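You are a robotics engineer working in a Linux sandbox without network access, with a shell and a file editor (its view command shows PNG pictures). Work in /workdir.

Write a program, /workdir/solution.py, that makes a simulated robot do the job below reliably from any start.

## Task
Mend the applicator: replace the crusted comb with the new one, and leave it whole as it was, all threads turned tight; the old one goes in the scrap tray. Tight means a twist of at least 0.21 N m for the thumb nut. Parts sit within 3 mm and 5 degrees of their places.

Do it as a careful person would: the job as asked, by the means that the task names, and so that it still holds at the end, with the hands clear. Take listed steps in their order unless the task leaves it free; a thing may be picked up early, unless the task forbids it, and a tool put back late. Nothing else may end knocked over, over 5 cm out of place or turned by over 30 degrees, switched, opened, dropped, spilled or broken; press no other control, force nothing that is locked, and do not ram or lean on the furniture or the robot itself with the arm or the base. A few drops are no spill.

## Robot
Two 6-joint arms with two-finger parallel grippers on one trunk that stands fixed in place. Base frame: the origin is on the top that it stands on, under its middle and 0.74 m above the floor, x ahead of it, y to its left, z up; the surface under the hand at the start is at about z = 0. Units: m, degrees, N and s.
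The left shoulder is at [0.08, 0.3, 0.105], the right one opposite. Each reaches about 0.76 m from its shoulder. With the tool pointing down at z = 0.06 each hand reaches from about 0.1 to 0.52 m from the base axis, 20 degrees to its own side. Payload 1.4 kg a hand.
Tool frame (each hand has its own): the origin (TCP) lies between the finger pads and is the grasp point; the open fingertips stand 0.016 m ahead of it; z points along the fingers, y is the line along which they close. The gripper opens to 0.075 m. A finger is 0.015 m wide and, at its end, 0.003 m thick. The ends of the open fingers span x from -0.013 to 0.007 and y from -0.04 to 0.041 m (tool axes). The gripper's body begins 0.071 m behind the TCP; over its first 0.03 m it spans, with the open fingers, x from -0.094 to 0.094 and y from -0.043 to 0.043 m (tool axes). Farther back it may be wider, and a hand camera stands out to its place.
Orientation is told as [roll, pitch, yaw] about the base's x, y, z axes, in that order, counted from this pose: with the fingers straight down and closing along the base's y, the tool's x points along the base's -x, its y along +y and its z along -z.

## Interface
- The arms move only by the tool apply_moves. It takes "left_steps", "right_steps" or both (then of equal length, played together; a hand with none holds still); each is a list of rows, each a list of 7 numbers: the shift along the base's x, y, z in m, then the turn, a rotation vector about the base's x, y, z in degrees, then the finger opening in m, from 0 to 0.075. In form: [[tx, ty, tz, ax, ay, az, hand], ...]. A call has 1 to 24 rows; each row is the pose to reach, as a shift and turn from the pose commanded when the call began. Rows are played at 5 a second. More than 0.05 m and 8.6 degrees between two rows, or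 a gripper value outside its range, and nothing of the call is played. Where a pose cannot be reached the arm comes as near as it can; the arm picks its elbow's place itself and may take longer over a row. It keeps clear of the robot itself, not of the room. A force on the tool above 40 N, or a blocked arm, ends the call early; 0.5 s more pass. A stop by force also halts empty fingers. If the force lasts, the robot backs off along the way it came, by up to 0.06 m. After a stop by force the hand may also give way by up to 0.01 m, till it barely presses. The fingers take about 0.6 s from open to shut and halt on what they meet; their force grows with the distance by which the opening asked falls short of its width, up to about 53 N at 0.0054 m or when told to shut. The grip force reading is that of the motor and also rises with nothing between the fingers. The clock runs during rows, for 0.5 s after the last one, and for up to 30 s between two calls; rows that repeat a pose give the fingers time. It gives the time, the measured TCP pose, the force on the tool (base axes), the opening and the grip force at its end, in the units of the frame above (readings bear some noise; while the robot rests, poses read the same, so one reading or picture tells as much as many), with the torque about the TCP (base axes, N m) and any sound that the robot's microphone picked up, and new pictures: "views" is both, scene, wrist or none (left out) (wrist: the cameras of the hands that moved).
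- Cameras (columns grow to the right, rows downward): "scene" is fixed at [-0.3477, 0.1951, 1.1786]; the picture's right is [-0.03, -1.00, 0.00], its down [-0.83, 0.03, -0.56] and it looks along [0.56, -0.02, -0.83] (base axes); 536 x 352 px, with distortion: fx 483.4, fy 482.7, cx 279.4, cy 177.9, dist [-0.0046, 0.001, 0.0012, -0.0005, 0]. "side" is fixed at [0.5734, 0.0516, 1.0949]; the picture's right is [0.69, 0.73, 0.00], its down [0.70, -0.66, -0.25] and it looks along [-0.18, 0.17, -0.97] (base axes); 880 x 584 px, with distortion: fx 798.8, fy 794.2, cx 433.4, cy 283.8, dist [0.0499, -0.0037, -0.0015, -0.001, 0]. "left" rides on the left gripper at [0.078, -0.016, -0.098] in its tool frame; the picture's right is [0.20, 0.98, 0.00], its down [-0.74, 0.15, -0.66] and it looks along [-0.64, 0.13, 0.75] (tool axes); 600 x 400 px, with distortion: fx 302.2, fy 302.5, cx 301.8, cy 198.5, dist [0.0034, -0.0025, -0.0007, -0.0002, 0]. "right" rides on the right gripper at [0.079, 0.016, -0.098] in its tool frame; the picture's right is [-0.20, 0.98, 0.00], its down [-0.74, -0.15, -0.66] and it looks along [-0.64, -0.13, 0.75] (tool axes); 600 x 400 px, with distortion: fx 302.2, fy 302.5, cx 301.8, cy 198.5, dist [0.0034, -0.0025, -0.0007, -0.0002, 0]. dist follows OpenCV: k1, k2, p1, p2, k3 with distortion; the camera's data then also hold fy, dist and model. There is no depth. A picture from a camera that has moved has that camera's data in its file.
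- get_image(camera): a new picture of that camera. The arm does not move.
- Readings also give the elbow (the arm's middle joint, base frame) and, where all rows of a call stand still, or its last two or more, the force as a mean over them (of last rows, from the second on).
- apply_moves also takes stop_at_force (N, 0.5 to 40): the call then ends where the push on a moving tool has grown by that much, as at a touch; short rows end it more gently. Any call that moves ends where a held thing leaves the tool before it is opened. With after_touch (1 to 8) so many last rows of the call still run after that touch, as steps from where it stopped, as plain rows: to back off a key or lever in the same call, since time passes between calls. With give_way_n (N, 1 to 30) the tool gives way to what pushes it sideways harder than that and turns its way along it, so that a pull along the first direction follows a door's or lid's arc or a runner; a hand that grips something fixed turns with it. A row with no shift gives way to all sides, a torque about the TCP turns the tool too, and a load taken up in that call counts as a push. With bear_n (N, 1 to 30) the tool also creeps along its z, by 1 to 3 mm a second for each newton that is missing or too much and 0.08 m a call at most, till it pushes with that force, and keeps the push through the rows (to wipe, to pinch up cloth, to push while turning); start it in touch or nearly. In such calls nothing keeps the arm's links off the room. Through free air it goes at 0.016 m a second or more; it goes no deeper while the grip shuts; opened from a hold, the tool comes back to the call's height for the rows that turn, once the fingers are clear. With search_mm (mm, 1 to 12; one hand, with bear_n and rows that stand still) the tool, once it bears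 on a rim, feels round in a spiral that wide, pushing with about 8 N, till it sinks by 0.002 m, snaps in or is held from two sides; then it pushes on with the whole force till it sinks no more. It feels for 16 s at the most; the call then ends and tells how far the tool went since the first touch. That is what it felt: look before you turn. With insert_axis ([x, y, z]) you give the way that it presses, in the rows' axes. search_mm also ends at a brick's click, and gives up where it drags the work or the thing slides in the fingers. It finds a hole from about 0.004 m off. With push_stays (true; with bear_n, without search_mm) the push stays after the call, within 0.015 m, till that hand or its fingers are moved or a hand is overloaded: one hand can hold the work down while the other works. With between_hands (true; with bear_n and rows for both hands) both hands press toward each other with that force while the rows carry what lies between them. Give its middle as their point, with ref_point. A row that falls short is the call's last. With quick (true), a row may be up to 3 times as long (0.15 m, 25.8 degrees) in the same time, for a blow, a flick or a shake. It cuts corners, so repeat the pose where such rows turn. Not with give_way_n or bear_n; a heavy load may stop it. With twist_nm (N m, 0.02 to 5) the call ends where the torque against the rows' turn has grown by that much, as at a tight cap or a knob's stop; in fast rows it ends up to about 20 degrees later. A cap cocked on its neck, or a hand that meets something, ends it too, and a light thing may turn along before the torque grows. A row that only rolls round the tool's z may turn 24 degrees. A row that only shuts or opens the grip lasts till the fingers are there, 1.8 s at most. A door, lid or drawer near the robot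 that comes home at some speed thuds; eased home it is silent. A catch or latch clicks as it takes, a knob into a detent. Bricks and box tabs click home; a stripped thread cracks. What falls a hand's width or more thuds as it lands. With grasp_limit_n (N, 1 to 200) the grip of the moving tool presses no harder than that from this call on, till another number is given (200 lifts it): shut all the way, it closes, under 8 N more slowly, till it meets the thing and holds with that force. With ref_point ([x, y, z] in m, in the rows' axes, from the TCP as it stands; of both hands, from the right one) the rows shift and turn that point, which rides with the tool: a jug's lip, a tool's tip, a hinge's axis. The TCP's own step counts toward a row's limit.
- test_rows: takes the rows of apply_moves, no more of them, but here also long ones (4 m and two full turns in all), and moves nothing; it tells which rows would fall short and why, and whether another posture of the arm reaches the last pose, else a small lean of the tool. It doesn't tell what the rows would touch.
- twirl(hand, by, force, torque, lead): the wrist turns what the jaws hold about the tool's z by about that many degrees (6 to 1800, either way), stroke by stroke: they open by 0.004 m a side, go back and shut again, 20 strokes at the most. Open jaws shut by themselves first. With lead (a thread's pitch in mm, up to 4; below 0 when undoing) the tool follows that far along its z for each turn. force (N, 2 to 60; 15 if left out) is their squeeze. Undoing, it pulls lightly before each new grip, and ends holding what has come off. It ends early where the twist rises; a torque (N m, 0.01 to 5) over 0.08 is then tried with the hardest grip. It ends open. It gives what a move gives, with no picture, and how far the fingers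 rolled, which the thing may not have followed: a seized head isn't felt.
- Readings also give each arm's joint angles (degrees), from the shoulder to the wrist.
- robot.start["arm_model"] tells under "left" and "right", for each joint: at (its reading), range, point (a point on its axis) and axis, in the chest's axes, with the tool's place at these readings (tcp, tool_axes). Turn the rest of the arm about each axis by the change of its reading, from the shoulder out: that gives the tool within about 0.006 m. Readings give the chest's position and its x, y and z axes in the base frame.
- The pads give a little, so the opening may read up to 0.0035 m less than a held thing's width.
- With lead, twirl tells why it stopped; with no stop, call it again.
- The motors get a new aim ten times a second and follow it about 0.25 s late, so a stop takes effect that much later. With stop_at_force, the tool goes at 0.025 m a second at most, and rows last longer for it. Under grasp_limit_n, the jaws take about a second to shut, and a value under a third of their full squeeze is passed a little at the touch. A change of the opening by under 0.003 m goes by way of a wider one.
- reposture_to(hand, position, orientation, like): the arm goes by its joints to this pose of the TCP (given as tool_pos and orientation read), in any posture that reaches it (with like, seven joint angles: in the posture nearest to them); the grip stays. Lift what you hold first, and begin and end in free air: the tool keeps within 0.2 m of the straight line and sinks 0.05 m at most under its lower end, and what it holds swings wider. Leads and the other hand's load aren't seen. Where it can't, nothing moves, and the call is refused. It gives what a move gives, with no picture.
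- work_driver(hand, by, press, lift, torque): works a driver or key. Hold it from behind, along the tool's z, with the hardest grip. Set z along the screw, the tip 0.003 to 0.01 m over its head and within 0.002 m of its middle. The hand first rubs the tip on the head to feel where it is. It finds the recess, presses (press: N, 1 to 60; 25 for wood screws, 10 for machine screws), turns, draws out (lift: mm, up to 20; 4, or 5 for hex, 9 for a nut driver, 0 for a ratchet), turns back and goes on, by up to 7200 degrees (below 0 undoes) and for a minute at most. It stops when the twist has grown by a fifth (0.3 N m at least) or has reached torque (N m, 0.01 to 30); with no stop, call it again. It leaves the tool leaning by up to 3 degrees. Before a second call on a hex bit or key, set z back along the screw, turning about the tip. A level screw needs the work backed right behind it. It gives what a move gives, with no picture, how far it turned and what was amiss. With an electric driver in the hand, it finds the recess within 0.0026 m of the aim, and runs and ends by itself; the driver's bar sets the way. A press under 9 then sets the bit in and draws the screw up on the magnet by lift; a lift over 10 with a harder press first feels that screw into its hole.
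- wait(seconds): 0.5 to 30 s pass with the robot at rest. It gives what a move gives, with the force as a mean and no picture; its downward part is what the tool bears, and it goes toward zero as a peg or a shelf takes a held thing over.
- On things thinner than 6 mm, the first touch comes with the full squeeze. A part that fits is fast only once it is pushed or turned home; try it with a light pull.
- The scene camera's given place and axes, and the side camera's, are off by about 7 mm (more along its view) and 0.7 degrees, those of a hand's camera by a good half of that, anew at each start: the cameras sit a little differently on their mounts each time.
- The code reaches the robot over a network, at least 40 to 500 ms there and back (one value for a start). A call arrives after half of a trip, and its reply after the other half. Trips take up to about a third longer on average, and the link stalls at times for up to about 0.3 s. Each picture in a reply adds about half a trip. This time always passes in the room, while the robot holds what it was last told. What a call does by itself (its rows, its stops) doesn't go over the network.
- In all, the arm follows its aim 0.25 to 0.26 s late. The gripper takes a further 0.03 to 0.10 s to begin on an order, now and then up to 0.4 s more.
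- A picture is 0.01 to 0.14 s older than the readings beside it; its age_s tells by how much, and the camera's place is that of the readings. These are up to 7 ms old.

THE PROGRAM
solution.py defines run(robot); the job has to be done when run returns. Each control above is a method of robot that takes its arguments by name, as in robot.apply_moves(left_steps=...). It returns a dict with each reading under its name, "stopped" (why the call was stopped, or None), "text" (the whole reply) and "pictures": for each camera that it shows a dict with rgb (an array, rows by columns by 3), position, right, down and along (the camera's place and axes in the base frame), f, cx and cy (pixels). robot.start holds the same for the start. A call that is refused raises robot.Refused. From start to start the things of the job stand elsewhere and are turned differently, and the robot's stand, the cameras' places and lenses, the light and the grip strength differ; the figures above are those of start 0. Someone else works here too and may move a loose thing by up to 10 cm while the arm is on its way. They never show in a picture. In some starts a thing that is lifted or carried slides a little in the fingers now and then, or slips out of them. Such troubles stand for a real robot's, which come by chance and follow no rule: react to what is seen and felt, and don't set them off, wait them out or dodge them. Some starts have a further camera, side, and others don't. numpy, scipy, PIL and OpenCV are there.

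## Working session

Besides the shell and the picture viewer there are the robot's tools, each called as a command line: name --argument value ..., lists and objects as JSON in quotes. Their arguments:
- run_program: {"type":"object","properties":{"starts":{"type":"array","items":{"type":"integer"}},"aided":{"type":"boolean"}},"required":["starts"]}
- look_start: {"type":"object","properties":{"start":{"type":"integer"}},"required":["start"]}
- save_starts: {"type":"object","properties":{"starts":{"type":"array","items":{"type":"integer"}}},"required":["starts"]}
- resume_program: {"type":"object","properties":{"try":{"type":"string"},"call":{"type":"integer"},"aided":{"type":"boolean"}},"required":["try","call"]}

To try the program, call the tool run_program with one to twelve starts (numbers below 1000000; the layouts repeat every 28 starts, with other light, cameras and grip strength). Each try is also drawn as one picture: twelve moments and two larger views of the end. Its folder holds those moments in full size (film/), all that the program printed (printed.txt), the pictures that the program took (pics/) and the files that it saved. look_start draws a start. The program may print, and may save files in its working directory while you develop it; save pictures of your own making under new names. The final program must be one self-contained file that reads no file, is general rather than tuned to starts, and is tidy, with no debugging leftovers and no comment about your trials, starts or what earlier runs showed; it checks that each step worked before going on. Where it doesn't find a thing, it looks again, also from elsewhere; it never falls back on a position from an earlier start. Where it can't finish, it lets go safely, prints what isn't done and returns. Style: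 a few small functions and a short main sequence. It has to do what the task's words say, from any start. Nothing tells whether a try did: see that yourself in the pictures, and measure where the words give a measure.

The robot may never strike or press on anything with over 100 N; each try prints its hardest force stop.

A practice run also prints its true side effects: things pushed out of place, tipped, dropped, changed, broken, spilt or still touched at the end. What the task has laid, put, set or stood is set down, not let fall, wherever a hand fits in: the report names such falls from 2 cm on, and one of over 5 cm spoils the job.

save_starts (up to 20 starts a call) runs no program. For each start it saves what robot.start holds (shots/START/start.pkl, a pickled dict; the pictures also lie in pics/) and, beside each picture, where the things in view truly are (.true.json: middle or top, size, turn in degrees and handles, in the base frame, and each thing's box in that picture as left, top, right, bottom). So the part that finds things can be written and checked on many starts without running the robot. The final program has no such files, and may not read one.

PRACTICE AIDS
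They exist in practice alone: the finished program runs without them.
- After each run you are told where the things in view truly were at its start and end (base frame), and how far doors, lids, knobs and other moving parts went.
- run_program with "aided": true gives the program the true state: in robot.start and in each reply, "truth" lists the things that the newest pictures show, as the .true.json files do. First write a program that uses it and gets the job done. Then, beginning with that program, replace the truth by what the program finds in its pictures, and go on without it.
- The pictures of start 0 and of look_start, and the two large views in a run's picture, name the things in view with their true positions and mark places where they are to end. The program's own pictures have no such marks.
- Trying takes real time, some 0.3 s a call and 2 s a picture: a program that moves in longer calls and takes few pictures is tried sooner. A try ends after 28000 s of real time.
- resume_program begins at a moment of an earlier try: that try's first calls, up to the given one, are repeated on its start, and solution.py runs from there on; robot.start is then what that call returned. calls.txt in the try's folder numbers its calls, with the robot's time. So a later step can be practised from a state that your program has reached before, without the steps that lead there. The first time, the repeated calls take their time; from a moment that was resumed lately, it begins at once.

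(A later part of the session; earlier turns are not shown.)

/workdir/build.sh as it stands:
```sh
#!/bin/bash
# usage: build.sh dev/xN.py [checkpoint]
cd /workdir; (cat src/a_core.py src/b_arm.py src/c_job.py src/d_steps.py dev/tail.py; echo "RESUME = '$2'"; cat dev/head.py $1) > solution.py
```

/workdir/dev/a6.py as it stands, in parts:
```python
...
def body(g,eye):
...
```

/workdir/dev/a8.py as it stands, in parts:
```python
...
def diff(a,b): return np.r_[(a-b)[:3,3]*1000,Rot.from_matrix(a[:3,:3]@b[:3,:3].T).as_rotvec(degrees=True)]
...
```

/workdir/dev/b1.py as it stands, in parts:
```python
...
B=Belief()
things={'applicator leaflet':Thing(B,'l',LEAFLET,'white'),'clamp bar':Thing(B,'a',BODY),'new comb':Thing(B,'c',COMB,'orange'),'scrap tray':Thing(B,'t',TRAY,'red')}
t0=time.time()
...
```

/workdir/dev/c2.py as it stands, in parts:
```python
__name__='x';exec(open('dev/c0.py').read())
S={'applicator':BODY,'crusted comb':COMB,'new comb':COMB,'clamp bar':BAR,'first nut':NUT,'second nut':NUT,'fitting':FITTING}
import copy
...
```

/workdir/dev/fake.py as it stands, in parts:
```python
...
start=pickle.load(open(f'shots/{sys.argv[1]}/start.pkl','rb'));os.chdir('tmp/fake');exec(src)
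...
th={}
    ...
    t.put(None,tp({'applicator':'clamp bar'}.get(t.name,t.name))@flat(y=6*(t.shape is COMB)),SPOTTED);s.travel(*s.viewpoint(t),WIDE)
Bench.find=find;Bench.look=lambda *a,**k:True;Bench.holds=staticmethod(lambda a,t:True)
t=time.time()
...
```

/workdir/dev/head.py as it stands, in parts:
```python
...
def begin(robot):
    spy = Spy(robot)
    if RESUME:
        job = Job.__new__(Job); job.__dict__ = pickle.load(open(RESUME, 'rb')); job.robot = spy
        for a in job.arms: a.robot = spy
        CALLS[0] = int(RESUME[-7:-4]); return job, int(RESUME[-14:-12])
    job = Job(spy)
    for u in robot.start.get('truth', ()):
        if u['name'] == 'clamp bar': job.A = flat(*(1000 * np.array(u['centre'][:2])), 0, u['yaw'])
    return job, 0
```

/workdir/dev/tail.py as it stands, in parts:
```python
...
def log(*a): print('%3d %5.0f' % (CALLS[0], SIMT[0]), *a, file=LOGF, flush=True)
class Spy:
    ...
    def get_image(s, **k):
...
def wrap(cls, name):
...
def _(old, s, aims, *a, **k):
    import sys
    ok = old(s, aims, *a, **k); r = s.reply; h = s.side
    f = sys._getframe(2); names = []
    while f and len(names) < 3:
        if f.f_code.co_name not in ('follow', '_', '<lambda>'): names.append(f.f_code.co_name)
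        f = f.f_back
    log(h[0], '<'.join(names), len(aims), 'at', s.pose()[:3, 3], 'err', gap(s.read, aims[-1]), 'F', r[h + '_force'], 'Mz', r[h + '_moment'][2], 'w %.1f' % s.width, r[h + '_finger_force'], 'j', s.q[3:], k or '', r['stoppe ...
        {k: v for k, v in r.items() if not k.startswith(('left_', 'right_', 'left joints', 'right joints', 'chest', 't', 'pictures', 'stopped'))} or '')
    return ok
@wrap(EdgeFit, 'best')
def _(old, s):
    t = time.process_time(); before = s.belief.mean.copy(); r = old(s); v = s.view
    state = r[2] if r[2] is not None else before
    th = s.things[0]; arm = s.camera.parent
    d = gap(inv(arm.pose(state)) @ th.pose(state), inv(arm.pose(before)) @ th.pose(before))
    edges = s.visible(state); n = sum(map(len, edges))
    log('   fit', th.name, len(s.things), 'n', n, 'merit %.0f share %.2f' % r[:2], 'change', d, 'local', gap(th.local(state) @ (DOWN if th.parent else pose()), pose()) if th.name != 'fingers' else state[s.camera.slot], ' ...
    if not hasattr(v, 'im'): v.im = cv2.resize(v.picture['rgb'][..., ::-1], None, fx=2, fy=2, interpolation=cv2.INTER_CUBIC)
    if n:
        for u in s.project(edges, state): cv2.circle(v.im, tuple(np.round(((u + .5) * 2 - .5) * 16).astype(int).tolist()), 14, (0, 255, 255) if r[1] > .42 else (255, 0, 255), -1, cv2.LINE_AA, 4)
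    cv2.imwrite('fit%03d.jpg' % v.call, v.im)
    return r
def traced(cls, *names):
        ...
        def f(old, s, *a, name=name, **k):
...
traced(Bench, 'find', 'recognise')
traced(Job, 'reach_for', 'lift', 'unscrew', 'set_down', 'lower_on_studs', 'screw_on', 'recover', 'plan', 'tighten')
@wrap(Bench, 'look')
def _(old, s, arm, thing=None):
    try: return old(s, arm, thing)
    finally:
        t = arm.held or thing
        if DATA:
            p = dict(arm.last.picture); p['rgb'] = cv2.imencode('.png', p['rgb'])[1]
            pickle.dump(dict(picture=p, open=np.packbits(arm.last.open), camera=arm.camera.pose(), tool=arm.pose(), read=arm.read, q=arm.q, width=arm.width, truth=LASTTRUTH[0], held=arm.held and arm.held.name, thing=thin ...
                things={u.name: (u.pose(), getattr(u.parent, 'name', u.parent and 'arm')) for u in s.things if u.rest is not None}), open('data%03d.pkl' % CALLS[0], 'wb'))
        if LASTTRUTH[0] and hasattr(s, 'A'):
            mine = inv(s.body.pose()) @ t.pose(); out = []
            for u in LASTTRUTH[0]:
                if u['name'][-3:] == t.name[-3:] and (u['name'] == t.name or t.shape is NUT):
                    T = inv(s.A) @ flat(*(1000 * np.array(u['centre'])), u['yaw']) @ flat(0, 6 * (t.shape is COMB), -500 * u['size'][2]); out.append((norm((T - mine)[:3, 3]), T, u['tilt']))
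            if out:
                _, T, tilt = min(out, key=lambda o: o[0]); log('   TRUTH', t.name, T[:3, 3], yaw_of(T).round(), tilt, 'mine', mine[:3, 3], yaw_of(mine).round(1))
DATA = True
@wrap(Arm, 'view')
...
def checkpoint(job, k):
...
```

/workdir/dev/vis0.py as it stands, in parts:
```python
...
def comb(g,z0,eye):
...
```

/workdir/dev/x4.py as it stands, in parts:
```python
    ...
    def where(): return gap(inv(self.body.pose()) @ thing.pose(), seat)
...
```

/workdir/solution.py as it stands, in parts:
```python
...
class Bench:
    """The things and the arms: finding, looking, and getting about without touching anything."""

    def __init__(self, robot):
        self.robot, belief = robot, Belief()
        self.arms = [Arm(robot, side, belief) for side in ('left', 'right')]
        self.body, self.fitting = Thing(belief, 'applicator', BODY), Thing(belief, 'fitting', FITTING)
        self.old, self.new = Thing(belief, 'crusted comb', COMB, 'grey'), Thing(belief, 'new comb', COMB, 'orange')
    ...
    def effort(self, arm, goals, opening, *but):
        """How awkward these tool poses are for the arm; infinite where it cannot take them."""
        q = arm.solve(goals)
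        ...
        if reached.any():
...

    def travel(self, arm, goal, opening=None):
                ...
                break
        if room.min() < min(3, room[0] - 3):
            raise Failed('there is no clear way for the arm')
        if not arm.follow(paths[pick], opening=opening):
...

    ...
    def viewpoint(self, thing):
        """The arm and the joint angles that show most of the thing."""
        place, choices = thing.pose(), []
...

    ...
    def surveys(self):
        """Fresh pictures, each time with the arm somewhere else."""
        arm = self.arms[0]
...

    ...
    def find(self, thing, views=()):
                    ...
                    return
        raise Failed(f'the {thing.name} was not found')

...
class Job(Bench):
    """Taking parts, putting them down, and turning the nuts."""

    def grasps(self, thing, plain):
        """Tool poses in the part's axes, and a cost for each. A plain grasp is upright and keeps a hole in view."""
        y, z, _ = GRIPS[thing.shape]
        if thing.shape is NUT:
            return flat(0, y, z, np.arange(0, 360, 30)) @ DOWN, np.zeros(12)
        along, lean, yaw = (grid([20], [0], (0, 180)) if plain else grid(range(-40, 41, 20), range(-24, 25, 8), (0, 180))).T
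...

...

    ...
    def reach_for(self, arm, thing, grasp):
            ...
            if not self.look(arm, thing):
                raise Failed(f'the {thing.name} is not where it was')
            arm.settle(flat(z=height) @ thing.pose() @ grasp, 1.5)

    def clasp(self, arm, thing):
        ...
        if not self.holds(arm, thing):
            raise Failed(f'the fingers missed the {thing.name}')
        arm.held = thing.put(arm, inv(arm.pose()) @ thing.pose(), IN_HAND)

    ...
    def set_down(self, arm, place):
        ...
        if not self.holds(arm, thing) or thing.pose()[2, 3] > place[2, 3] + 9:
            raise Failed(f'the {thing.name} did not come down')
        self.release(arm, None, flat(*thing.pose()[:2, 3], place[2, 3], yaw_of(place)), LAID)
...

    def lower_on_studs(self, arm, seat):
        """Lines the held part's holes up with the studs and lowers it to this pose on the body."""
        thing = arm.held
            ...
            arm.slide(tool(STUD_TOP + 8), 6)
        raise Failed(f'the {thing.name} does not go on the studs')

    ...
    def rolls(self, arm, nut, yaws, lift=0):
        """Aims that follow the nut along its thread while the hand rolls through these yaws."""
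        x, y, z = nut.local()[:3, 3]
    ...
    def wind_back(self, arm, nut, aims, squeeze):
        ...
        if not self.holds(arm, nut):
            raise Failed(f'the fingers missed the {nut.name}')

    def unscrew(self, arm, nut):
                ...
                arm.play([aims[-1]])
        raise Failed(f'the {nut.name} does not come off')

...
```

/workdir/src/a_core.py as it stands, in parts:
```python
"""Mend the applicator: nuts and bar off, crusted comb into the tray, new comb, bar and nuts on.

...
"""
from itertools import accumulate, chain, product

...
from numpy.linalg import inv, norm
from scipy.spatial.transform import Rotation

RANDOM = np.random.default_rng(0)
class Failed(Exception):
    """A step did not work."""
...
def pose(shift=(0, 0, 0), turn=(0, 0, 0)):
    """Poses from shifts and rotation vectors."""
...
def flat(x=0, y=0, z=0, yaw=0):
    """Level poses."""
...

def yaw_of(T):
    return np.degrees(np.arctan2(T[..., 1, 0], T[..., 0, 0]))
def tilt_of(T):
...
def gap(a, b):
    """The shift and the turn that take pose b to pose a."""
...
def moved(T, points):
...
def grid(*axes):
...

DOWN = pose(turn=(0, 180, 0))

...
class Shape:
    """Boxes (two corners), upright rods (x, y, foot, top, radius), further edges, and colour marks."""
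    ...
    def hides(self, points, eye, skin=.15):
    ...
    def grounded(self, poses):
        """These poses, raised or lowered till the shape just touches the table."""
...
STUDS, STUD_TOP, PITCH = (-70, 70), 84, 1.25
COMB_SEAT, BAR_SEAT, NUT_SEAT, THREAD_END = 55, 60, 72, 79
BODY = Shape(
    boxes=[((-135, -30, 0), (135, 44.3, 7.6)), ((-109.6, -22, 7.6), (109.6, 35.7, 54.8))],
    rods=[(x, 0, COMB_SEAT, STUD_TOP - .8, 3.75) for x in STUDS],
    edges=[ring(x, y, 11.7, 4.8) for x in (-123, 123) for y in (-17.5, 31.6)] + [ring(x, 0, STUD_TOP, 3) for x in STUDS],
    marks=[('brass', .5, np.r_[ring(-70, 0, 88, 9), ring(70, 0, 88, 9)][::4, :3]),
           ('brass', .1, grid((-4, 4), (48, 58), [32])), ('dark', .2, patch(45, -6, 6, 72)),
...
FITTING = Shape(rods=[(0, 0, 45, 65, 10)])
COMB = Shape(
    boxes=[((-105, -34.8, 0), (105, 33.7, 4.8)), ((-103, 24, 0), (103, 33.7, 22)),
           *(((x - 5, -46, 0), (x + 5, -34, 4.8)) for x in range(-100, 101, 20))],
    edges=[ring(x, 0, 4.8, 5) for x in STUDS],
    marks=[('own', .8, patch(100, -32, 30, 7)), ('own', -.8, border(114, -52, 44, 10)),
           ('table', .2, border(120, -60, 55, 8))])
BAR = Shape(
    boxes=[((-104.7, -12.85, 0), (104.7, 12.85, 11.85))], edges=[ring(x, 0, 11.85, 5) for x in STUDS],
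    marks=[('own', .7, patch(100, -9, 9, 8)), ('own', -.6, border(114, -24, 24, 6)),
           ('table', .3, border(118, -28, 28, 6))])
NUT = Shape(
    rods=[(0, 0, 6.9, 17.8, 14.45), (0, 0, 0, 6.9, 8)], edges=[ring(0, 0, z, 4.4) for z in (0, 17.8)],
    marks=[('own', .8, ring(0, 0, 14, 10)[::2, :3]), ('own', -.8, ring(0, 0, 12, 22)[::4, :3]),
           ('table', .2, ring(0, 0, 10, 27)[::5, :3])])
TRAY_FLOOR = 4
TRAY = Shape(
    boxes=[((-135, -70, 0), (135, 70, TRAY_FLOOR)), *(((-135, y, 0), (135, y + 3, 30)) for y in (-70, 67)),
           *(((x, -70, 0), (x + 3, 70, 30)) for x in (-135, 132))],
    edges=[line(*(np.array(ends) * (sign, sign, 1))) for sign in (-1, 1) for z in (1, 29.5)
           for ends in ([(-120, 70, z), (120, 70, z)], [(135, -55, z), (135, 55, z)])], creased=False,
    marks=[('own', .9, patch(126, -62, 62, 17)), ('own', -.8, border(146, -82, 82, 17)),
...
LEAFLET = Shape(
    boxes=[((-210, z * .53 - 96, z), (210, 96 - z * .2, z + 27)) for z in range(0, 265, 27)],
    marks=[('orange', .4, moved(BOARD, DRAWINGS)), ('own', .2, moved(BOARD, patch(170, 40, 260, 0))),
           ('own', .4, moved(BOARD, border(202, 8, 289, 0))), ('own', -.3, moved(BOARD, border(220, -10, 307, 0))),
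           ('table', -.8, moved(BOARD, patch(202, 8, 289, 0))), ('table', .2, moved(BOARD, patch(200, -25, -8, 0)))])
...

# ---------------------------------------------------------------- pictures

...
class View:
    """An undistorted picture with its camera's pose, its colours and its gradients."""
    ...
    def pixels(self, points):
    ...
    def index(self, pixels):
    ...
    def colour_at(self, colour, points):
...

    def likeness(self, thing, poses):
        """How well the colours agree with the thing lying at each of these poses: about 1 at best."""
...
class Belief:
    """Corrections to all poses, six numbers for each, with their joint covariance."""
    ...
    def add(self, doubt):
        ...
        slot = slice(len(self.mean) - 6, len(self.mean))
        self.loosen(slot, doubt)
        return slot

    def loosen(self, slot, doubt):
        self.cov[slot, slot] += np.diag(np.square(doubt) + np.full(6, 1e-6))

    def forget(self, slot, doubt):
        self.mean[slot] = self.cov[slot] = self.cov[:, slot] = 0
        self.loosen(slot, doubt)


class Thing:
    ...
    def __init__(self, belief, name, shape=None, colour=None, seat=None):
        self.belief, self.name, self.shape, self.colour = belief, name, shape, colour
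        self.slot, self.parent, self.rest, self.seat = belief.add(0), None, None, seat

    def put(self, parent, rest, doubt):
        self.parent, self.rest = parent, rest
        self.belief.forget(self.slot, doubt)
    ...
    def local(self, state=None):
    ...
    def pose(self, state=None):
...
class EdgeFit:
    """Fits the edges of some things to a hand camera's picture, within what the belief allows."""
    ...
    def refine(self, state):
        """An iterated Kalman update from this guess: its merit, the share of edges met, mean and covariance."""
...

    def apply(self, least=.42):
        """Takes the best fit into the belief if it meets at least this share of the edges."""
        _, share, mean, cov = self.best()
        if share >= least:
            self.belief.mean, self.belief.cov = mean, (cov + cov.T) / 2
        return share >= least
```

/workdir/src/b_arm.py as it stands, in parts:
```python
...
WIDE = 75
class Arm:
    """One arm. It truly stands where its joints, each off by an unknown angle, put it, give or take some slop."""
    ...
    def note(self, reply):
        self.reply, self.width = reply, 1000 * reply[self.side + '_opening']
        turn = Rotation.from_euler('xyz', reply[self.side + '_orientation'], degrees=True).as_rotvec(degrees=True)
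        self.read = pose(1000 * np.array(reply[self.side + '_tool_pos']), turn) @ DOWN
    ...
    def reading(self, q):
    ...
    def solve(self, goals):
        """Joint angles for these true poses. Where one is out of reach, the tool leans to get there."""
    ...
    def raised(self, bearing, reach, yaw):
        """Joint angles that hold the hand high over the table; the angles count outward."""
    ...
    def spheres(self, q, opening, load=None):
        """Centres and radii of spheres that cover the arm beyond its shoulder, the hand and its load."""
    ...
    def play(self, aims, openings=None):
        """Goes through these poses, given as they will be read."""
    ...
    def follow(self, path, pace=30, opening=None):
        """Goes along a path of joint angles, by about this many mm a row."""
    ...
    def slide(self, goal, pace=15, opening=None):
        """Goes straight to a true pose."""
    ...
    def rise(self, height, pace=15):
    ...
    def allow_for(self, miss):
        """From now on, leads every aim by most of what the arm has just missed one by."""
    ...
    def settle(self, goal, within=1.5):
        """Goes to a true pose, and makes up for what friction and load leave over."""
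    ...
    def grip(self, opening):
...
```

```bash
cd /workdir && sed -i 's/17.8, 14.45)/17.8, 14.35)/' src/a_core.py && cat > src/c_job.py <<'E'


# ---------------------------------------------------------------- the bench

# How unsure a pose is, along and about the thing's own axes.
SPOTTED, LAID, SEATED = [9, 9, .2, .2, .2, 6], [4, 4, .2, .2, .2, 3], [.8, .8, .1, .1, .05, .5]
THREADED, IN_HAND = [.3, .3, 2, .3, .3, 0], np.array([3, 1, 3, 1.5, 3, 1])
TUMBLED, ASKEW = [6, 6, 6, 10, 8, 6], [2, 2, 2, 3, 3, 2]

# The y and z where a part is pinched and its width there; and the turns that leave it looking the same.
GRIPS = {COMB: (29, 16, 10), BAR: (0, 12, 26), NUT: (0, 12.5, 29.5)}
TWINS = {COMB: flat(yaw=[0]), BAR: flat(yaw=[0, 180]), NUT: flat(yaw=range(0, 360, 15))}


class Bench:
    """The things and the arms: finding, looking, and getting about without touching anything."""

    def __init__(self, robot):
        self.robot, self.belief = robot, Belief()
        thing = partial(Thing, self.belief)
        self.arms = [Arm(robot, side, self.belief) for side in ('left', 'right')]
        self.worker = self.busy = self.arms[0]
        self.body, self.fitting = thing('applicator', BODY), thing('fitting', FITTING, 'brass')
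        self.old = thing('crusted comb', COMB, 'grey', flat(z=COMB_SEAT))
        self.new = thing('new comb', COMB, 'orange', flat(z=COMB_SEAT))
        self.bar = thing('clamp bar', BAR, 'dark', flat(z=BAR_SEAT))
        self.nuts = [thing(name, NUT, 'brass', flat(x, 0, THREAD_END)) for name, x in zip(('first nut', 'second nut'), STUDS)]
        self.tray, self.leaflet = thing('scrap tray', TRAY, 'red'), thing('leaflet', LEAFLET, 'white')
        feet = [[(x - a, y - b, 0), (x + a, y + b, top)] for x, y, _ in (arm.pivots[0] for arm in self.arms)
                for a, b, top in ((38, 102, 8), (42, 42, 150))]
        self.stand = thing('robot', Shape(feet, [(0, 0, 0, 45, 48), (-10, 0, 45, 900, 36)])).put(None, pose(), 0)
        self.things = [self.body, self.fitting, self.old, self.new, self.bar, *self.nuts, self.tray, self.leaflet, self.stand]
        self.earlier_camera = thing('camera')
        self.frames = {arm: arm.view(robot.start['pictures'][arm.side]) for arm in self.arms}
        self.fixed = [name for name in robot.start['pictures'] if name not in ('left', 'right')]
        self.views = [View(robot.start['pictures'][name]) for name in self.fixed]

    def standing(self, *but):
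        return [t for t in self.things if t.rest is not None and t.parent not in self.arms and t not in but]

    def assembly(self):
        return [t for t in self.standing() if self.body in (t, t.parent)]

    def group(self, thing):
        return self.assembly() if thing in self.assembly() else [thing]

    def distance(self, points, *but):
        return np.min([t.shape.distance(moved(inv(t.pose()), points)) for t in self.standing(*but)], 0)

    # ------------------------------------------------------------ getting about

    def clearance(self, arm, centres, radii, *but):
        """The room around each of the arm's spheres. The other arm makes way if it is out."""
        other = self.arms[self.arms[0] is arm]
        others, their_radii = other.spheres(other.parked if other is self.busy else other.q, WIDE)
        between = (cdist(centres.reshape(-1, 3), others) - their_radii).min(-1).reshape(centres.shape[:-1])
        return np.min([self.distance(centres, *but), between - 15, centres[..., 2]], 0) - radii

    def effort(self, arm, goals, opening, *but):
        """How awkward these tool poses are for the arm; infinite where it cannot take them."""
        lean, efforts = 180 - tilt_of(goals), np.full(goals.shape[:-2], np.inf)
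        steep = lean < 47
        if steep.any():
            q = arm.solve(goals[steep])
            centres, radii = arm.spheres(q, opening)
            room = (self.clearance(arm, centres, radii, *but) * np.where(radii < 8, 8, 1)).min(-1)
            cramp = (1 - np.minimum(q - arm.low, arm.high - q) / [9, 9, 15, 3, 9, 15]).clip(0).sum(-1)
            effort = (30 - room).clip(0) + 8 * cramp + lean[steep] + abs(q - arm.q).max(-1) / 15
            efforts[steep] = np.where((room > 3) & (abs(gap(goals[steep], arm.pose(q=q))).max(-1) < .5), effort, np.inf)
        return efforts + 60 * (arm is not self.worker)

    def travel(self, arm, goal, opening=WIDE):
        """Goes to these joint angles by a way that keeps clear of everything. A loaded hand stays shut."""
        if arm is not self.busy:
            self.travel(self.busy, self.busy.parked)
        self.busy, opening = arm, 0 if arm.held else opening
        shares, best = np.linspace(0, 1, 25)[:, None], np.zeros((1, 3, 6))
        straight, bends = arm.q + shares * (goal - arm.q), np.sin(np.pi * shares ** [.5, 1, 2])
        for spread in (0, 14, 8, 5, 3):
            tries = np.r_[best, best + RANDOM.normal(0, spread, (30 * (spread > 0), 3, 6)) * [.4, 1, 1, .5, .1, .4]]
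            paths = (straight + bends @ tries).clip(np.minimum(arm.low, arm.q), np.maximum(arm.high, arm.q))
            centres, radii = arm.spheres(paths, max(arm.width, opening), arm.held)
            room = self.clearance(arm, centres, radii).min(-1)
            length = norm(np.diff(centres, axis=1), axis=-1).max(-1)
            pick = (length * (1 + ((30 - room[:, 1:]).clip(0) / 8) ** 3)).sum(1).argmin()
            best, room = tries[[pick]], room[pick]
            if room.min() > min(25, room[0] - 1, room[-1] - 1):
                break
        if room.min() < min(3, room[0] - 3):
            raise Failed('there is no clear way for the arm')
        arm.follow(paths[pick], 20 if arm.held else 30, opening)

    # ------------------------------------------------------------ measuring

    def fit(self, view, camera, things):
        blockers = [t for t in self.things if t.rest is not None and t not in (self.leaflet, self.stand)]
        return EdgeFit(view, camera, things, blockers)

    @staticmethod
    def holds(arm, thing):
        return -4 < arm.width - GRIPS[thing.shape][2] < 2.5

    def look(self, arm, thing=None):
        """Measures what the hand holds, and the thing. Fails if either is not where it was."""
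        view, held = arm.view(), arm.held
        if held and not self.holds(arm, held):
            raise Failed(f'the {held.name} is not in the hand')
        for doubt in (IN_HAND, 3 * IN_HAND) if held else ():
            if self.fit(view, arm.camera, [held.put(arm, held.local(), doubt)]).apply():
                break
        if thing:
            for part in self.group(thing):
                if part.parent:
                    part.put(part.parent, part.rest, part.doubt)
                elif part is not self.body:
                    self.belief.loosen(part.slot, part.doubt)
            if not self.fit(view, arm.camera, self.group(thing)).apply() or self.fit(view, arm.camera, [thing]).share() < .3:
                raise Failed(f'the {thing.name} is not where it was')
        return view

    def viewpoint(self, thing, heights=(135, 175), away_from=None):
        """The arm and the joint angles that show most of the thing."""
        place, choices = thing.pose(), []
        back, height, yaw = grid((0, .15, .3), heights, range(0, 360, 20)).T
        for arm in self.arms:
            x, y = (place[:2, 3] + back[:, None] * (arm.pivots[0, :2] - place[:2, 3])).T
            q = arm.solve(flat(x, y, height, yaw + RANDOM.uniform(0, 20)) @ DOWN)
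            cameras, frame = arm.pose(q=q) @ arm.camera.local(), self.frames[arm]
            points = moved(inv(cameras) @ place, thing.shape.marks[-1][2])
            merit = (frame.open[frame.index(frame.pixels(points))].mean(1) - points[..., 2].mean(1) / 600
                     - (25 - self.clearance(arm, *arm.spheres(q, WIDE)).min(-1)).clip(0) / 15 - .6 * (arm is not self.worker))
            merit -= .5 * self.hidden(cameras[:, :3, 3], thing.middle() + [0, 0, 5], *self.group(thing))
            if away_from:
                merit += norm((cameras - away_from.pose)[:, :3, 3], axis=1).clip(0, 130) / 300
            choices.append((merit.max(), arm, q[merit.argmax()]))
        return max(choices, key=lambda choice: choice[0])[1:]

    def inspect(self, *things):
        arm, q = self.viewpoint(things[0])
        self.travel(arm, q)
        for thing in things:
            self.look(arm, thing)

    # ------------------------------------------------------------ finding

    def hidden(self, points, eye, *but):
        return np.any([t.shape.hides(moved(inv(t.pose()), points), moved(inv(t.pose()), eye[None])[0])
                       for t in self.standing(*but)], 0)

    def vacant(self, thing, points, eye):
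        """Whether the thing may be at these points: neither in another one nor in line with one of its colour."""
        vacant = self.distance(points, *self.group(thing), self.tray) > 2
        for other in self.standing(*self.group(thing)):
            if other.colour == thing.colour:
                way, rays = other.middle() - eye, (points - eye) / norm(points - eye, axis=-1, keepdims=True)
                vacant &= norm(np.cross(rays, way), axis=-1) > 15 + norm(way) / 70
        return vacant

    def spot(self, thing, views, fallen=False):
        """The likeness and the pose of the thing's likeliest place, by its colours in all these pictures."""
        def possible(points):
            borne = not fallen or (points[..., 2] > 3) & (np.minimum(points[..., 2], self.distance(points, thing)) < 40)
            return self.vacant(thing, points, eye) & borne

        def scores(poses):
            likeness = np.mean([view.likeness(thing, poses) for view in views], 0)
            return likeness * possible(moved(poses, thing.shape.middle[None])[..., 0, :])
        eye, (colour, _, points) = views[0].pose[:3, 3], thing.shape.marks[0]
        cells = np.mgrid[-50:900:4., -650:750:4., :70 * fallen + 1:33].reshape(3, -1).T + [0, 0, points[:, 2].mean()]
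        cells = cells[views[0].colour_at(thing.colour if colour == 'own' else colour, cells) > .5]
        cells = cells[possible(cells) & ~self.hidden(cells, eye, *self.group(thing), self.tray)]
        if not len(cells):
            return 0, None
        tries = flat(yaw=RANDOM.uniform(0, 360, 6000))
        tries[:, :3, 3] = RANDOM.choice(cells, 6000) - moved(tries, RANDOM.choice(points, 6000)[:, None])[:, 0]
        tries[:, 2, 3] *= fallen
        tries = tries[np.argsort(-scores(tries))[:40]]
        for spread in (14, 14, 10, 10, 7, 7, 4, 4, 2)[::2 - fallen]:
            steps = RANDOM.normal(0, spread, (40, 40, 6)) * [1, 1, fallen, 0, .4 * fallen, .6]
            steps[:, :2] = [[0] * 6, [0] * 5 + [180]]
            near = tries[:, None] @ pose(steps[..., :3], steps[..., 3:])
            likeness = scores(near)
            tries = near[range(40), likeness.argmax(1)]
        return likeness.max(), tries[likeness.max(1).argmax()]

    def sightings(self, thing, views, least, fallen=False):
        found = sorted((self.spot(thing, [view], fallen) for view in views), key=lambda pair: -pair[0])
        return [place for likeness, place in found if likeness > least]

    def surveys(self):
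        """Fresh pictures, each time with the arm somewhere else."""
        for stand in ((40, 230, -40), (-25, 220, -25), (-55, 250, -55), (15, 220, 15), (0, 300, -90)):
            self.travel(self.worker, self.worker.raised(*stand))
            yield [self.worker.view(), *(View(self.robot.get_image(camera=name)['pictures'][name]) for name in self.fixed)]

    def make_out(self, thing, guesses, doubt, pictures):
        """Takes the guess at the thing's pose that fits best to these views and cameras. False if none does."""
        before, outcomes = self.belief.state(), []
        for guess in guesses:
            self.belief.restore(before)
            things = self.group(thing.put(None, guess, doubt))
            merits = [self.fit(*picture, things).apply() for picture in pictures]
            outcomes.append((sum(merits) * all(merits), guess, self.belief.state()))
        merit, thing.rest, after = max(outcomes, key=lambda outcome: outcome[0])
        self.belief.restore(after if merit else before)
        return merit > 0

    def recognise(self, thing, fallen):
        """Looks for the thing from above its supposed place; if it may have fallen, from two sides."""
        arm, q = self.viewpoint(thing)
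        self.travel(arm, q)
        view = arm.view()
        for place in self.sightings(thing, [view], .3, fallen):
            if not fallen:
                return self.make_out(thing, place @ flat(yaw=[0, 180]), SPOTTED, [(view, arm.camera)])
            views = []
            for _ in range(2):
                arm, q = self.viewpoint(thing.put(None, place, TUMBLED), (75, 105, 135, 175), *views)
                self.travel(arm, q)
                views.append(arm.view())
            self.earlier_camera.put(None, views[0].pose, [2, 2, 2, .7, .7, .7])
            turns = ATTITUDES if thing.shape is NUT else flat(yaw=[0, 180])
            for likeness, place in [self.spot(thing, views, True)]:
                return likeness > .25 and self.make_out(
                    thing, place @ pose(thing.shape.middle) @ turns @ pose(-thing.shape.middle), TUMBLED,
                    list(zip(views, (self.earlier_camera, arm.camera))))
        return False

    def find(self, thing, fallen=False):
        """Looks where the thing was; failing that, spots it from afar and makes sure of it from close by."""
        if thing.rest is not None and self.recognise(thing, fallen):
            return
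        for views in self.surveys():
            for place in self.sightings(thing, views, .35, fallen)[:2]:
                if self.recognise(thing.put(None, place, SPOTTED), fallen):
                    return
        raise Failed(f'the {thing.name} was not found')

    def survey(self):
        """Spots the leaflet, which is only in the way, and finds the tray, the applicator and the new comb."""
        for views in self.surveys():
            self.views += views
            for thing in (self.leaflet, self.body, self.tray, self.new):
                for place in self.sightings(thing, self.views, .5)[:1]:
                    thing.put(None, place, SPOTTED)
            if self.body.rest is not None and self.leaflet.rest is not None:
                break
        if self.body.rest is None:
            raise Failed('the applicator was not found')
        self.fitting.put(self.body, pose((0, 0, 30), (-90, 0, 0)), [.2, .5, .5, 0, 0, 0])
        for part in (self.old, self.bar):
            part.put(self.body, part.seat, SEATED)
        for nut, x in zip(self.nuts, STUDS):
            nut.put(self.body, flat(x, 0, NUT_SEAT), .2)
        for thing in (self.tray, self.body, self.new):
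            self.find(thing)
E
cat > src/d_steps.py <<'E'


# ---------------------------------------------------------------- the steps

PINCH = 8  # how far ahead of the tool's origin the fingers pinch
OVER_RIB = 96  # the height from which the fingers clear the comb's rib
TIGHT, TIGHT_ENOUGH = .42, .3  # N m: the twist to aim for, and the least that surely is over the 0.21 asked
PROBES = [(0, 0)] * 3 + [(1.7 * np.cos(a), 1.7 * np.sin(a)) for a in np.radians([0, 120, 240, 60, 180, 300])]


class Job(Bench):
    """Taking parts, putting them down, and turning the nuts."""

    # ------------------------------------------------------------ choosing

    def grasps(self, thing, plain):
        """Tool poses in the part's axes, and a cost for each. A plain grasp is upright and keeps a hole in view."""
        alongs, leans = ([0], range(-180, 180, 10)) if thing.shape is NUT else (range(-60, 61, 20), range(-32, 33, 8))
        if plain:
            alongs, leans = [0 if thing.shape is NUT else 20], [0]
        along, lean, yaw = grid(alongs, leans, (0, 180)).T
        grasps = flat(0, *GRIPS[thing.shape][:2], yaw) @ flat(-along) @ pitched(lean) @ flat(z=PINCH) @ DOWN
        return grasps, abs(along - 5) / 2

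    def gape(self, thing):
        return GRIPS[thing.shape][2] + (14 if thing.doubt is LAID or thing.shape is COMB else 9)

    def table_places(self, thing):
        """Poses on bare table near the applicator, and a cost for each. A nut is stood as upright as it can be."""
        x, y = self.body.pose()[:2, 3]
        places = flat(*RANDOM.uniform([100, y - 330, 0, 0], [x + 100, y + 330, 0, 360], (2500, 4)).T)
        points = moved(places, np.vstack([marks for _, _, marks in thing.shape.marks])[::2] * [1, 1, 0])
        bare = np.max([view.colour_at('table', points) for view in self.views], 0).mean(1)
        room = self.distance(points, thing).min(1)
        reach = norm(places[:, :2, 3] - self.worker.pivots[0, :2], axis=1)
        costs = norm(places[:, :2, 3] - (x, y), axis=1) / 15 + abs(reach - 290) / 8 + (45 - room).clip(0) + 100 * (1 - bare)
        costs += sum((100 - norm(places[:, :3, 3] - spot, axis=1)).clip(0) for spot in self.shunned)
        best = [i for i in np.argsort(costs) if room[i] > 8][:120]
        tilts = np.array([0, -20, 20, -45, 45, -90, 90, -105, 105, 180] if thing.shape is NUT else [0])
        tilts = tilts[abs(tilts) < tilt_of(thing.pose()) + 10]
        return (thing.shape.grounded(places[best, None] @ pitched(tilts)).reshape(-1, 4, 4),
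                (costs[best, None] + 3 * abs(tilts)).ravel())

    def tray_places(self, thing):
        x, y, yaw = grid((-10, 0, 10), (-10, 0, 10), (0, 180)).T
        return self.tray.pose() @ flat(x, y, TRAY_FLOOR, yaw) @ flat(y=-thing.shape.middle[1]), abs(x) + abs(y)

    def plan(self, thing, places, costs=0, mounting=False):
        """The easiest arm, grasp and place for moving the part; None if there is none."""
        grasps, fuss = self.grasps(thing, mounting)
        twins, best, choice = TWINS[NUT if thing.shape is NUT else COMB], np.inf, None
        for arm in [self.worker] if mounting else self.arms:
            taking = fuss + self.effort(arm, thing.pose() @ twins[:, None] @ grasps, self.gape(thing), *self.group(thing))
            usable = [j for j in np.argsort(taking.min(0))[:40] if taking[:, j].min() < best]
            if usable and len(places):
                putting = self.effort(arm, places @ grasps[usable, None], self.gape(thing), thing, *self.assembly() * mounting)
                total = taking.min(0)[usable, None] + putting + costs
                j, i = np.unravel_index(total.argmin(), total.shape)
                twin = twins[taking[:, usable[j]].argmin()]
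                if total[j, i] < best:
                    best, choice = total[j, i], (arm, twin @ grasps[usable[j]], places[i] @ inv(twin))
        return choice

    # ------------------------------------------------------------ carrying

    def reach_for(self, arm, thing, grasp):
        """Brings the open fingers around the part, and looks at each stage whether it is still there."""
        self.travel(arm, arm.solve(flat(z=50) @ thing.pose() @ grasp), self.gape(thing))
        for height in (22, 0, 0):
            self.look(arm, thing)
            arm.settle(flat(z=height) @ thing.pose() @ grasp)

    def take(self, arm, thing):
        arm.grip(0)
        if not self.holds(arm, thing):
            raise Failed(f'the fingers missed the {thing.name}')
        arm.held = thing.put(arm, inv(arm.pose()) @ thing.pose(), IN_HAND)
        arm.rise(np.clip(STUD_TOP + 20 - thing.pose()[2, 3], 15, 45), 8)
        self.look(arm)

    def release(self, arm, parent, rest, doubt):
        thing, arm.held = arm.held.put(parent, rest, doubt), None
        arm.grip(self.gape(thing))
        arm.rise(45)

    def set_down(self, arm, place):
        """Lays the held part on the table or in the tray, if the place looks free from just above it."""
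        thing = arm.held
        self.travel(arm, arm.solve(flat(z=45) @ place @ inv(thing.local())))
        view = self.look(arm)
        ground = moved(flat(*place[:2, 3], 0, yaw_of(place)), thing.shape.marks[1][2] * [1, 1, 0])
        ground = ground[~thing.shape.hides(moved(inv(thing.pose()), ground), (inv(thing.pose()) @ view.pose)[:3, 3], -4)]
        if view.share_of('red' if self.in_tray(place[:3, 3]) else 'table', ground) < .6:
            self.shunned.append(place[:3, 3])
            raise Failed(f'the place for the {thing.name} is not free')
        arm.slide(flat(z=-3) @ place @ inv(thing.local()), 7)
        if moved(thing.pose(), thing.shape.points)[:, 2].min() > 12:
            self.shunned.append(place[:3, 3])
            raise Failed(f'the {thing.name} did not come down')
        self.release(arm, None, flat(*(thing.pose() - place)[:2, 3]) @ place, LAID)
        if tilt_of(place) > 5:
            return self.find_again(thing)
        self.look(arm, thing)

    def lay_aside(self, arm):
        places, costs = self.table_places(arm.held)
        costs = costs + self.effort(arm, places @ inv(arm.held.local()), self.gape(arm.held))
        if not np.isfinite(costs).any():
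            raise Failed(f'there is no place for the {arm.held.name}')
        self.set_down(arm, places[costs.argmin()])

    def carry(self, thing, choice=None):
        """Moves the part as planned, or else to a handy place on the table."""
        choice = choice or self.plan(thing, *self.table_places(thing))
        if not choice:
            raise Failed(f'no hand can get at the {thing.name}')
        arm, grasp, place = choice
        self.reach_for(arm, thing, grasp)
        self.take(arm, thing)
        self.set_down(arm, place)

    def lower_on_studs(self, arm, seat):
        """Lines the held part's holes up with the studs and lowers it to this pose on the body."""
        thing = arm.held

        def tool(x, y, z):
            return self.body.pose() @ flat(x, y, z - seat[2, 3]) @ seat @ inv(thing.local())

        def press(x, y, z, pace):
            arm.slide(tool(x, y, z), pace)
            self.look(arm, self.body)
            return (inv(self.body.pose()) @ thing.pose())[2, 3]
        self.travel(arm, arm.solve(tool(0, -18 - thing.shape.points[:, 1].max(), STUD_TOP + 14)))
        self.look(arm, self.body)
        arm.settle(tool(0, 0, STUD_TOP + 11))
        self.look(arm, self.body)
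        for x, y in PROBES:
            arm.slide(tool(x, y, STUD_TOP + 8), 5)
            if press(x, y, STUD_TOP - 9, 2) < STUD_TOP - 2.5 and press(x, y, seat[2, 3] - 5, 4) < seat[2, 3] + 2.3:
                return
            arm.allow_for(gap(arm.pose(), tool(x, y, STUD_TOP)) * [1, 1, 0, 0, 0, 1])
        raise Failed(f'the {thing.name} does not go on the studs')

    # ------------------------------------------------------------ turning the nuts

    def reach_for_nut(self, arm, nut, way):
        """Brings the fingers around the nut; gives the hand's yaws for its longest stroke (way 1: anticlockwise)."""
        for rows in (10, 8, 6, 4):
            yaws = np.arange(0, 360, 5)[:, None] + way * 23 * np.arange(rows + 1)
            effort = self.effort(arm, self.body.pose() @ flat(nut.seat[0, 3], 0, 100, yaws) @ DOWN, 40, *self.assembly()).sum(1)
            if effort.min() < np.inf:
                self.reach_for(arm, nut, flat(0, 0, self.nut_grasp(nut) - nut.rest[2, 3], yaws[effort.argmin(), 0]) @ DOWN)
                return yaws[effort.argmin()]
        raise Failed(f'there is no room to turn the {nut.name}')

    @staticmethod
    def nut_grasp(nut):
        return max(nut.rest[2, 3] + GRIPS[NUT][1] + PINCH, OVER_RIB)

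    def rolls(self, arm, nut, yaws, lead=PITCH):
        """Aims that follow the nut along its thread while the hand rolls through these yaws."""
        heights = self.nut_grasp(nut) + lead * (yaws - yaws[0]) / 360
        aims = arm.reading(arm.solve(self.body.pose() @ flat(nut.seat[0, 3], 0, heights, yaws) @ DOWN))
        middle = len(yaws) // 2
        aims[:, :3, :3] = (aims[middle] @ flat(yaw=yaws[middle] - yaws))[:, :3, :3]
        return aims

    def wind_back(self, arm, nut, aims):
        """Lets go of the nut and rolls back along these aims to the first."""
        now = norm(gap(aims, arm.aim)[:, 3:], axis=1).argmin()
        arm.play([arm.aim, *aims[now::-1]], self.gape(nut))
        arm.allow_for(gap(arm.read, aims[0]) * [0, 0, 1, 0, 0, 0])

    def stroke(self, arm, nut, aims, squeeze):
        self.wind_back(arm, nut, aims)
        arm.play([aims[0], aims[0], *aims], [arm.opening] * 2 + [GRIPS[NUT][2] - squeeze] * len(aims))
        if not self.holds(arm, nut):
            raise Failed(f'the fingers missed the {nut.name}')

    def unscrew(self, arm, nut):
        """Turns the nut until a light pull takes it along, and lifts it off."""
        yaws = self.reach_for_nut(arm, nut, 1)
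        for count in range(int(12 * 360 / np.ptp(yaws))):
            aims = self.rolls(arm, nut, yaws)
            self.stroke(arm, nut, aims, 12 if count < 2 else 5)
            nut.put(self.body, flat(z=min(PITCH * np.ptp(yaws) / 360, THREAD_END - nut.rest[2, 3])) @ nut.rest, THREADED)
            if nut.rest[2, 3] > THREAD_END - .1:
                height = arm.read[2, 3]
                arm.play(flat(z=[4, 8, 12]) @ aims[-1])
                if arm.read[2, 3] > height + 6:
                    nut.put(self.body, flat(z=arm.read[2, 3] - height) @ nut.rest, THREADED)
                    return self.take(arm, nut)
                arm.play([aims[-1]])
        raise Failed(f'the {nut.name} does not come off')

    def twist(self, arm, nut, yaws):
        """Turns the nut by small steps with the hardest grip. Gives the twist that it took, beyond the wrist's friction."""
        self.wind_back(arm, nut, self.rolls(arm, nut, yaws))
        aims, twists = self.rolls(arm, nut, yaws[0] - 4 * np.arange(1, 18)), []
        arm.play(aims[[0, 1, 2, 2, 2]])
        friction = max(arm.torque, 0)
        arm.grip(0)
        for aim in aims[3:]:
            arm.play([aim] * 3)
            twists.append(arm.torque - friction)
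            if twists[-1] > TIGHT or len(twists) > 3 and max(twists) < .12:
                break
        return max(twists) * self.holds(arm, nut)

    def screw_down(self, nut):
        """Runs the nut down with a light grip, which slips once it is home, and then turns it tight."""
        arm = self.worker
        yaws = self.reach_for_nut(arm, nut, -1)
        for _ in range(int(10 * 360 / np.ptp(yaws))):
            self.stroke(arm, nut, self.rolls(arm, nut, yaws, 3 * PITCH if nut.rest[2, 3] > THREAD_END - 2 else PITCH), 3)
            self.look(arm, nut)
            nut.put(self.body, flat(nut.seat[0, 3], 0, np.clip(nut.local()[2, 3], NUT_SEAT, THREAD_END)), THREADED)
            if nut.rest[2, 3] < NUT_SEAT + 1.2 and self.twist(arm, nut, yaws) > TIGHT_ENOUGH:
                self.tight.append(nut)
                arm.grip(self.gape(nut))
                return arm.rise(40)
        raise Failed(f'the {nut.name} does not run down its thread')

    # ------------------------------------------------------------ mishaps

    def in_tray(self, points):
        return (abs(moved(inv(self.tray.pose()), np.atleast_2d(points))[:, :2]) < TRAY.points[:, :2].max(0)).all()

    def find_again(self, thing):
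        """Finds a part that fell or was moved, and notes whether it lies on its studs, flat, or askew."""
        def apart(a, b):
            return norm(moved(a, thing.shape.points) - moved(b, thing.shape.points), axis=-1).max(-1)
        former = flat(*thing.pose()[:2, 3], 0, yaw_of(thing.pose()))
        self.find(thing.put(None, former, TUMBLED), fallen=True)
        twins = thing.pose() @ TWINS[thing.shape]
        place = twins[norm(gap(twins, former)[:, 3:], axis=1).argmin()]
        level = flat(*place[:2, 3], TRAY_FLOOR * self.in_tray(place[:3, 3]), yaw_of(place))
        if apart(twins, self.body.pose() @ thing.seat).min() < (9 if thing.shape is NUT else 5):
            thing.put(self.body, thing.seat, THREADED if thing.shape is NUT else SEATED)
        elif apart(place, level) < 7:
            thing.put(None, level, LAID)
        else:
            thing.put(None, place, ASKEW)

    def free_hand(self):
        """Lays aside what the hand still holds, or else opens it, and takes it up out of the way."""
        arm = self.busy
        if arm.held and not self.holds(arm, arm.held):
            arm.held.put(None, arm.held.pose(), TUMBLED)
            arm.held = None
        if not arm.held and arm.opening < arm.width - 1:
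            arm.grip(min(arm.width + 9, WIDE))
        arm.rise(np.clip(135 - arm.pose()[2, 3], 1, 50), 8)
        if arm.held:
            self.look(arm)
            self.lay_aside(arm)

    def see_to(self, step, thing):
        """Repeats a step till it tells that it is done. After a mishap it first finds the part again."""
        mishap = None
        for _ in range(10):
            try:
                if mishap:
                    self.free_hand()
                    if thing is self.old:
                        self.find(self.tray)
                    self.find_again(thing)
                    mishap = None
                if step(thing):
                    return
            except Failed as failure:
                mishap = failure
        raise mishap or Failed(f'the {thing.name} cannot be brought to its place')

    # ------------------------------------------------------------ steps: each gets one move further, or tells that it is done

    def take_off(self, thing):
        if thing.parent is self.body and thing.shape is NUT:
            self.unscrew(self.worker, thing)
            return self.lay_aside(self.worker)
        if thing.doubt is LAID and not self.in_tray(thing.middle()):
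            return True
        self.carry(thing)

    def scrap(self, thing):
        if thing.parent is None and self.in_tray(thing.middle()):
            self.inspect(self.tray, thing)
            if self.in_tray(moved(thing.pose(), thing.shape.points)):
                return True
        self.carry(thing, self.plan(thing, *self.tray_places(thing)))

    def put_on(self, thing):
        if thing.parent is self.body:
            if thing.shape is NUT and thing not in self.tight:
                return self.screw_down(thing)
            self.inspect(self.body, thing)
            return True
        seats = self.body.pose() @ thing.seat @ TWINS[NUT if thing.shape is NUT else COMB]
        choice = self.plan(thing, seats, mounting=True)
        if not choice:
            return self.carry(thing)
        arm, grasp, seat = choice
        seat = inv(self.body.pose()) @ seat
        self.reach_for(arm, thing, grasp)
        self.take(arm, thing)
        self.lower_on_studs(arm, seat)
        self.release(arm, self.body, thing.seat, THREADED if thing.shape is NUT else SEATED)
E
python - <<'E'
def sub(path, pairs):
    s=open(path).read()
    for a,b in pairs:
        assert s.count(a)==1,(path,a,s.count(a))
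        s=s.replace(a,b)
    open(path,'w').write(s)
import inspect
open('/workdir/dev/sub.py','w').write('''def sub(path, *pairs):
    s=open(path).read()
    for a,b in pairs:
        assert s.count(a)==1,(path,a,s.count(a))
        s=s.replace(a,b)
    open(path,'w').write(s)
''')
sub('/workdir/src/a_core.py',[
("from itertools import accumulate, chain, product","from functools import partial\nfrom itertools import accumulate, product"),
("from scipy.spatial.transform","from scipy.spatial.distance import cdist\nfrom scipy.spatial.transform"),
("def yaw_of(T):","""def pitched(angles):
    return pose(turn=np.multiply.outer(angles, (0, 1, 0)))


def yaw_of(T):"""),
("DOWN = pose(turn=(0, 180, 0))","""DOWN = pitched(180)
ATTITUDES = np.concatenate([flat(yaw=np.arange(count) * 360 / count) @ pitched(30 * i)
                            for i, count in enumerate((1, 6, 10, 12, 10, 6, 1))])"""),
("""        self.loosen(slot, doubt)


class Thing""","""        self.loosen(slot, doubt)

    def state(self):
        return self.mean.copy(), self.cov.copy()

    def restore(self, state):
        self.mean, self.cov = map(np.copy, state)


class Thing"""),
("self.slot, self.parent, self.rest, self.seat = belief.add(0), None, None, seat","self.slot, self.seat = belief.add(0), seat\n        self.parent = self.rest = self.doubt = None"),
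("self.parent, self.rest = parent, rest","self.parent, self.rest, self.doubt = parent, rest, doubt"),
("""    def apply(self, least=.42):
        \"\"\"Takes the best fit into the belief if it meets at least this share of the edges.\"\"\"
        _, share, mean, cov = self.best()
        if share >= least:
            self.belief.mean, self.belief.cov = mean, (cov + cov.T) / 2
        return share >= least""","""    def share(self):
        return self.refine(self.belief.mean)[1]

    def apply(self):
        \"\"\"Takes the best fit into the belief if it meets enough of the edges. Gives its merit, or else 0.\"\"\"
        merit, share, mean, cov = self.best()
        if share < .42:
            return 0
        self.belief.restore((mean, (cov + cov.T) / 2))
        return max(merit, .1)"""),
])
sub('/workdir/src/b_arm.py',[("""        self.reply, self.width = reply, 1000 * reply[self.side + '_opening']
""","""        self.reply, self.width, self.torque = reply, 1000 * reply[self.side + '_opening'], reply[self.side + '_moment'][2]
""")])
sub('/workdir/src/d_steps.py',[("""turning the nuts.\"\"\"

""","""turning the nuts.\"\"\"

    def __init__(self, robot):
        super().__init__(robot)
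        self.shunned, self.tight = [], []

""")])
sub('/workdir/dev/tail.py',[
("    ok = old(s, aims, *a, **k); r = s.reply; h = s.side","    err = None\n    try: old(s, aims, *a, **k)\n    except Failed as e: err = e\n    r = s.reply; h = s.side"),
("    return ok","    if err: raise err"),
("traced(Job, 'reach_for', 'lift', 'unscrew', 'set_down', 'lower_on_studs', 'screw_on', 'recover', 'plan', 'tighten')",
"""traced(Job, 'reach_for', 'take', 'unscrew', 'set_down', 'lower_on_studs', 'screw_down', 'free_hand', 'plan', 'take_off', 'scrap', 'put_on', 'find_again')
def shown(cls, name, f):
    def g(old, s, *a, **k): r = old(s, *a, **k); log('   ' + name.upper(), f(s, r, *a)); return r
    wrap(cls, name)(g)
shown(Job, 'twist', lambda s, r, *a: round(r, 2))
shown(EdgeFit, 'share', lambda s, r: (s.things[0].name, round(r, 2)))
shown(View, 'share_of', lambda s, r, c, p: (c, len(p), round(r, 2)))
shown(Bench, 'spot', lambda s, r, t, v, *a: (t.name, len(v), round(r[0], 2), r[1] is not None and gap(r[1], pose())))
shown(Job, 'find_again', lambda s, r, t: (t.name, t.middle(), 'tilt', tilt_of(t.pose()).round(), t.doubt[2], [(u['centre'], u['tilt']) for u in LASTTRUTH[0] or () if u['name'][-3:] == t.name[-3:]]))"""),
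("    th = s.things[0]; arm = s.camera.parent\n","    th = s.things[0]; arm = s.camera.parent\n    if th.doubt is TUMBLED: return r\n"),
("        if DATA:","        if DATA and hasattr(arm, 'last'):"),
("DATA = True","DATA = False"),
])
sub('/workdir/src/a_core.py',[("""    def likeness(self""","""    def share_of(self, colour, points):
        \"\"\"The share of this colour among those of the points that are in the picture.\"\"\"
        shown = self.open[self.index(self.pixels(moved(inv(self.pose), points)))]
        return (self.colour_at(colour, points).sum() + 1) / (shown.sum() + 1)

    def likeness(self""")])
E
cat > dev/x2.py <<'E'
def steps(job):
    return [(job.take_off, t) for t in (*job.nuts, job.bar)] + [(job.scrap, job.old)] + [(job.put_on, t) for t in (job.new, job.bar, *job.nuts[::-1])]
def run(robot):
    job, first = begin(robot)
    if not first: job.survey()
    for k, step in enumerate(steps(job), 1):
        if k >= first: checkpoint(job, k); log('=== STEP', k); job.see_to(*step)
    job.travel(job.busy, job.busy.parked)
E
cat >> dev/head.py <<'E'
def _fix(t, st):
    t.__dict__ = st
    for d in (SPOTTED, LAID, SEATED, THREADED, TUMBLED, ASKEW):
        if isinstance(t.doubt, list) and t.doubt == d: t.doubt = d
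Thing.__setstate__ = _fix
E
sed -i 's/Bench.look=lambda \*a,\*\*k:True/Bench.look=lambda s,a,t=None:s.frames[a];View.share_of=lambda *a:1;Job.twist=lambda *a:1;Job.screw_down=lambda s,n:s.tight.append(n)/' dev/fake.py
./build.sh dev/x2.py; python dev/fake.py 12; grep -E "STEP|>|FAIL" tmp/fake/log.txt | tr '\n' ';' | sed -E 's/ +/ /g' | cut -c1-2500
```

```text
21.885574340820312
 7 11 === STEP 1; 7 11 > take_off first nut; 7 11 > unscrew first nut; 7 11 > reach_for first nut; 30 74 > take first nut; 32 76 > set_down; 36 86 > take_off first nut; 36 86 === STEP 2; 36 86 > take_off second nut; 36 86 > unscrew second nut; 36 86 > reach_for second nut; 59 150 > take second nut; 61 152 > set_down; 65 161 > take_off second nut; 65 161 === STEP 3; 65 161 > take_off clamp bar; 65 161 > plan clamp bar; 65 161 > reach_for clamp bar; 69 167 > take clamp bar; 71 170 > set_down; 75 178 > take_off clamp bar; 75 178 === STEP 4; 75 178 > scrap crusted comb; 75 178 > plan crusted comb; 75 178 > reach_for crusted comb; 79 184 > take crusted comb; 81 187 > set_down; 86 198 > scrap crusted comb; 87 202 === STEP 5; 87 202 > put_on new comb; 87 202 > plan new comb; 87 202 > plan new comb; 87 202 > reach_for new comb; 91 210 > take new comb; 93 213 > set_down; 97 221 > put_on new comb; 97 221 > plan new comb; 97 221 > plan new comb; 97 221 > reach_for new comb;101 225 > take new comb;103 228 > set_down;107 233 > put_on new comb;107 233 > plan new comb;107 233 > plan new comb;107 233 > reach_for new comb;111 237 > take new comb;113 240 > set_down;117 246 > put_on new comb;117 246 > plan new comb;117 246 > plan new comb;117 246 > reach_for new comb;121 250 > take new comb;123 253 > set_down;127 258 > put_on new comb;127 258 > plan new comb;127 258 > plan new comb;127 258 > reach_for new comb;131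 262 > take new comb;133 265 > set_down;137 272 > put_on new comb;137 272 > plan new comb;137 272 > plan new comb;137 272 > reach_for new comb;141 276 > take new comb;143 278 > set_down;147 284 > put_on new comb;147 284 > plan new comb;147 284 > plan new comb;147 284 > reach_for new comb;151 288 > take new comb;153 291 > set_down;157 297 > put_on new comb;157 297 > plan new comb;157 297 > plan new comb;157 297 > reach_for new comb;161 301 > take new comb;163 304 > set_down;167 310 > put_on new comb;167 310 > plan new comb;167 310 > reach_for new comb;172 319 > take new comb;174 322 > lower_on_studs;181 336 > put_on new comb;182 339 === STEP 6;182 339 > put_on clamp bar;182 339 > plan clamp bar;182 339 > reach_for clamp bar;186 346 > take clamp bar;188 348 > lower_on_studs;195 362 > put_on clamp bar;196 365 === STEP 7;196 365 > put_on second nut;196 365 > plan second nut;196 365 > reach_for second nut;200 369 > take second nut;202 372 > lower_on_studs;209 382 > put_on second nut;209 382 > put_on second nut;210 384 === STEP 8;210 384 > put_on first nut;210 384 > plan 
```

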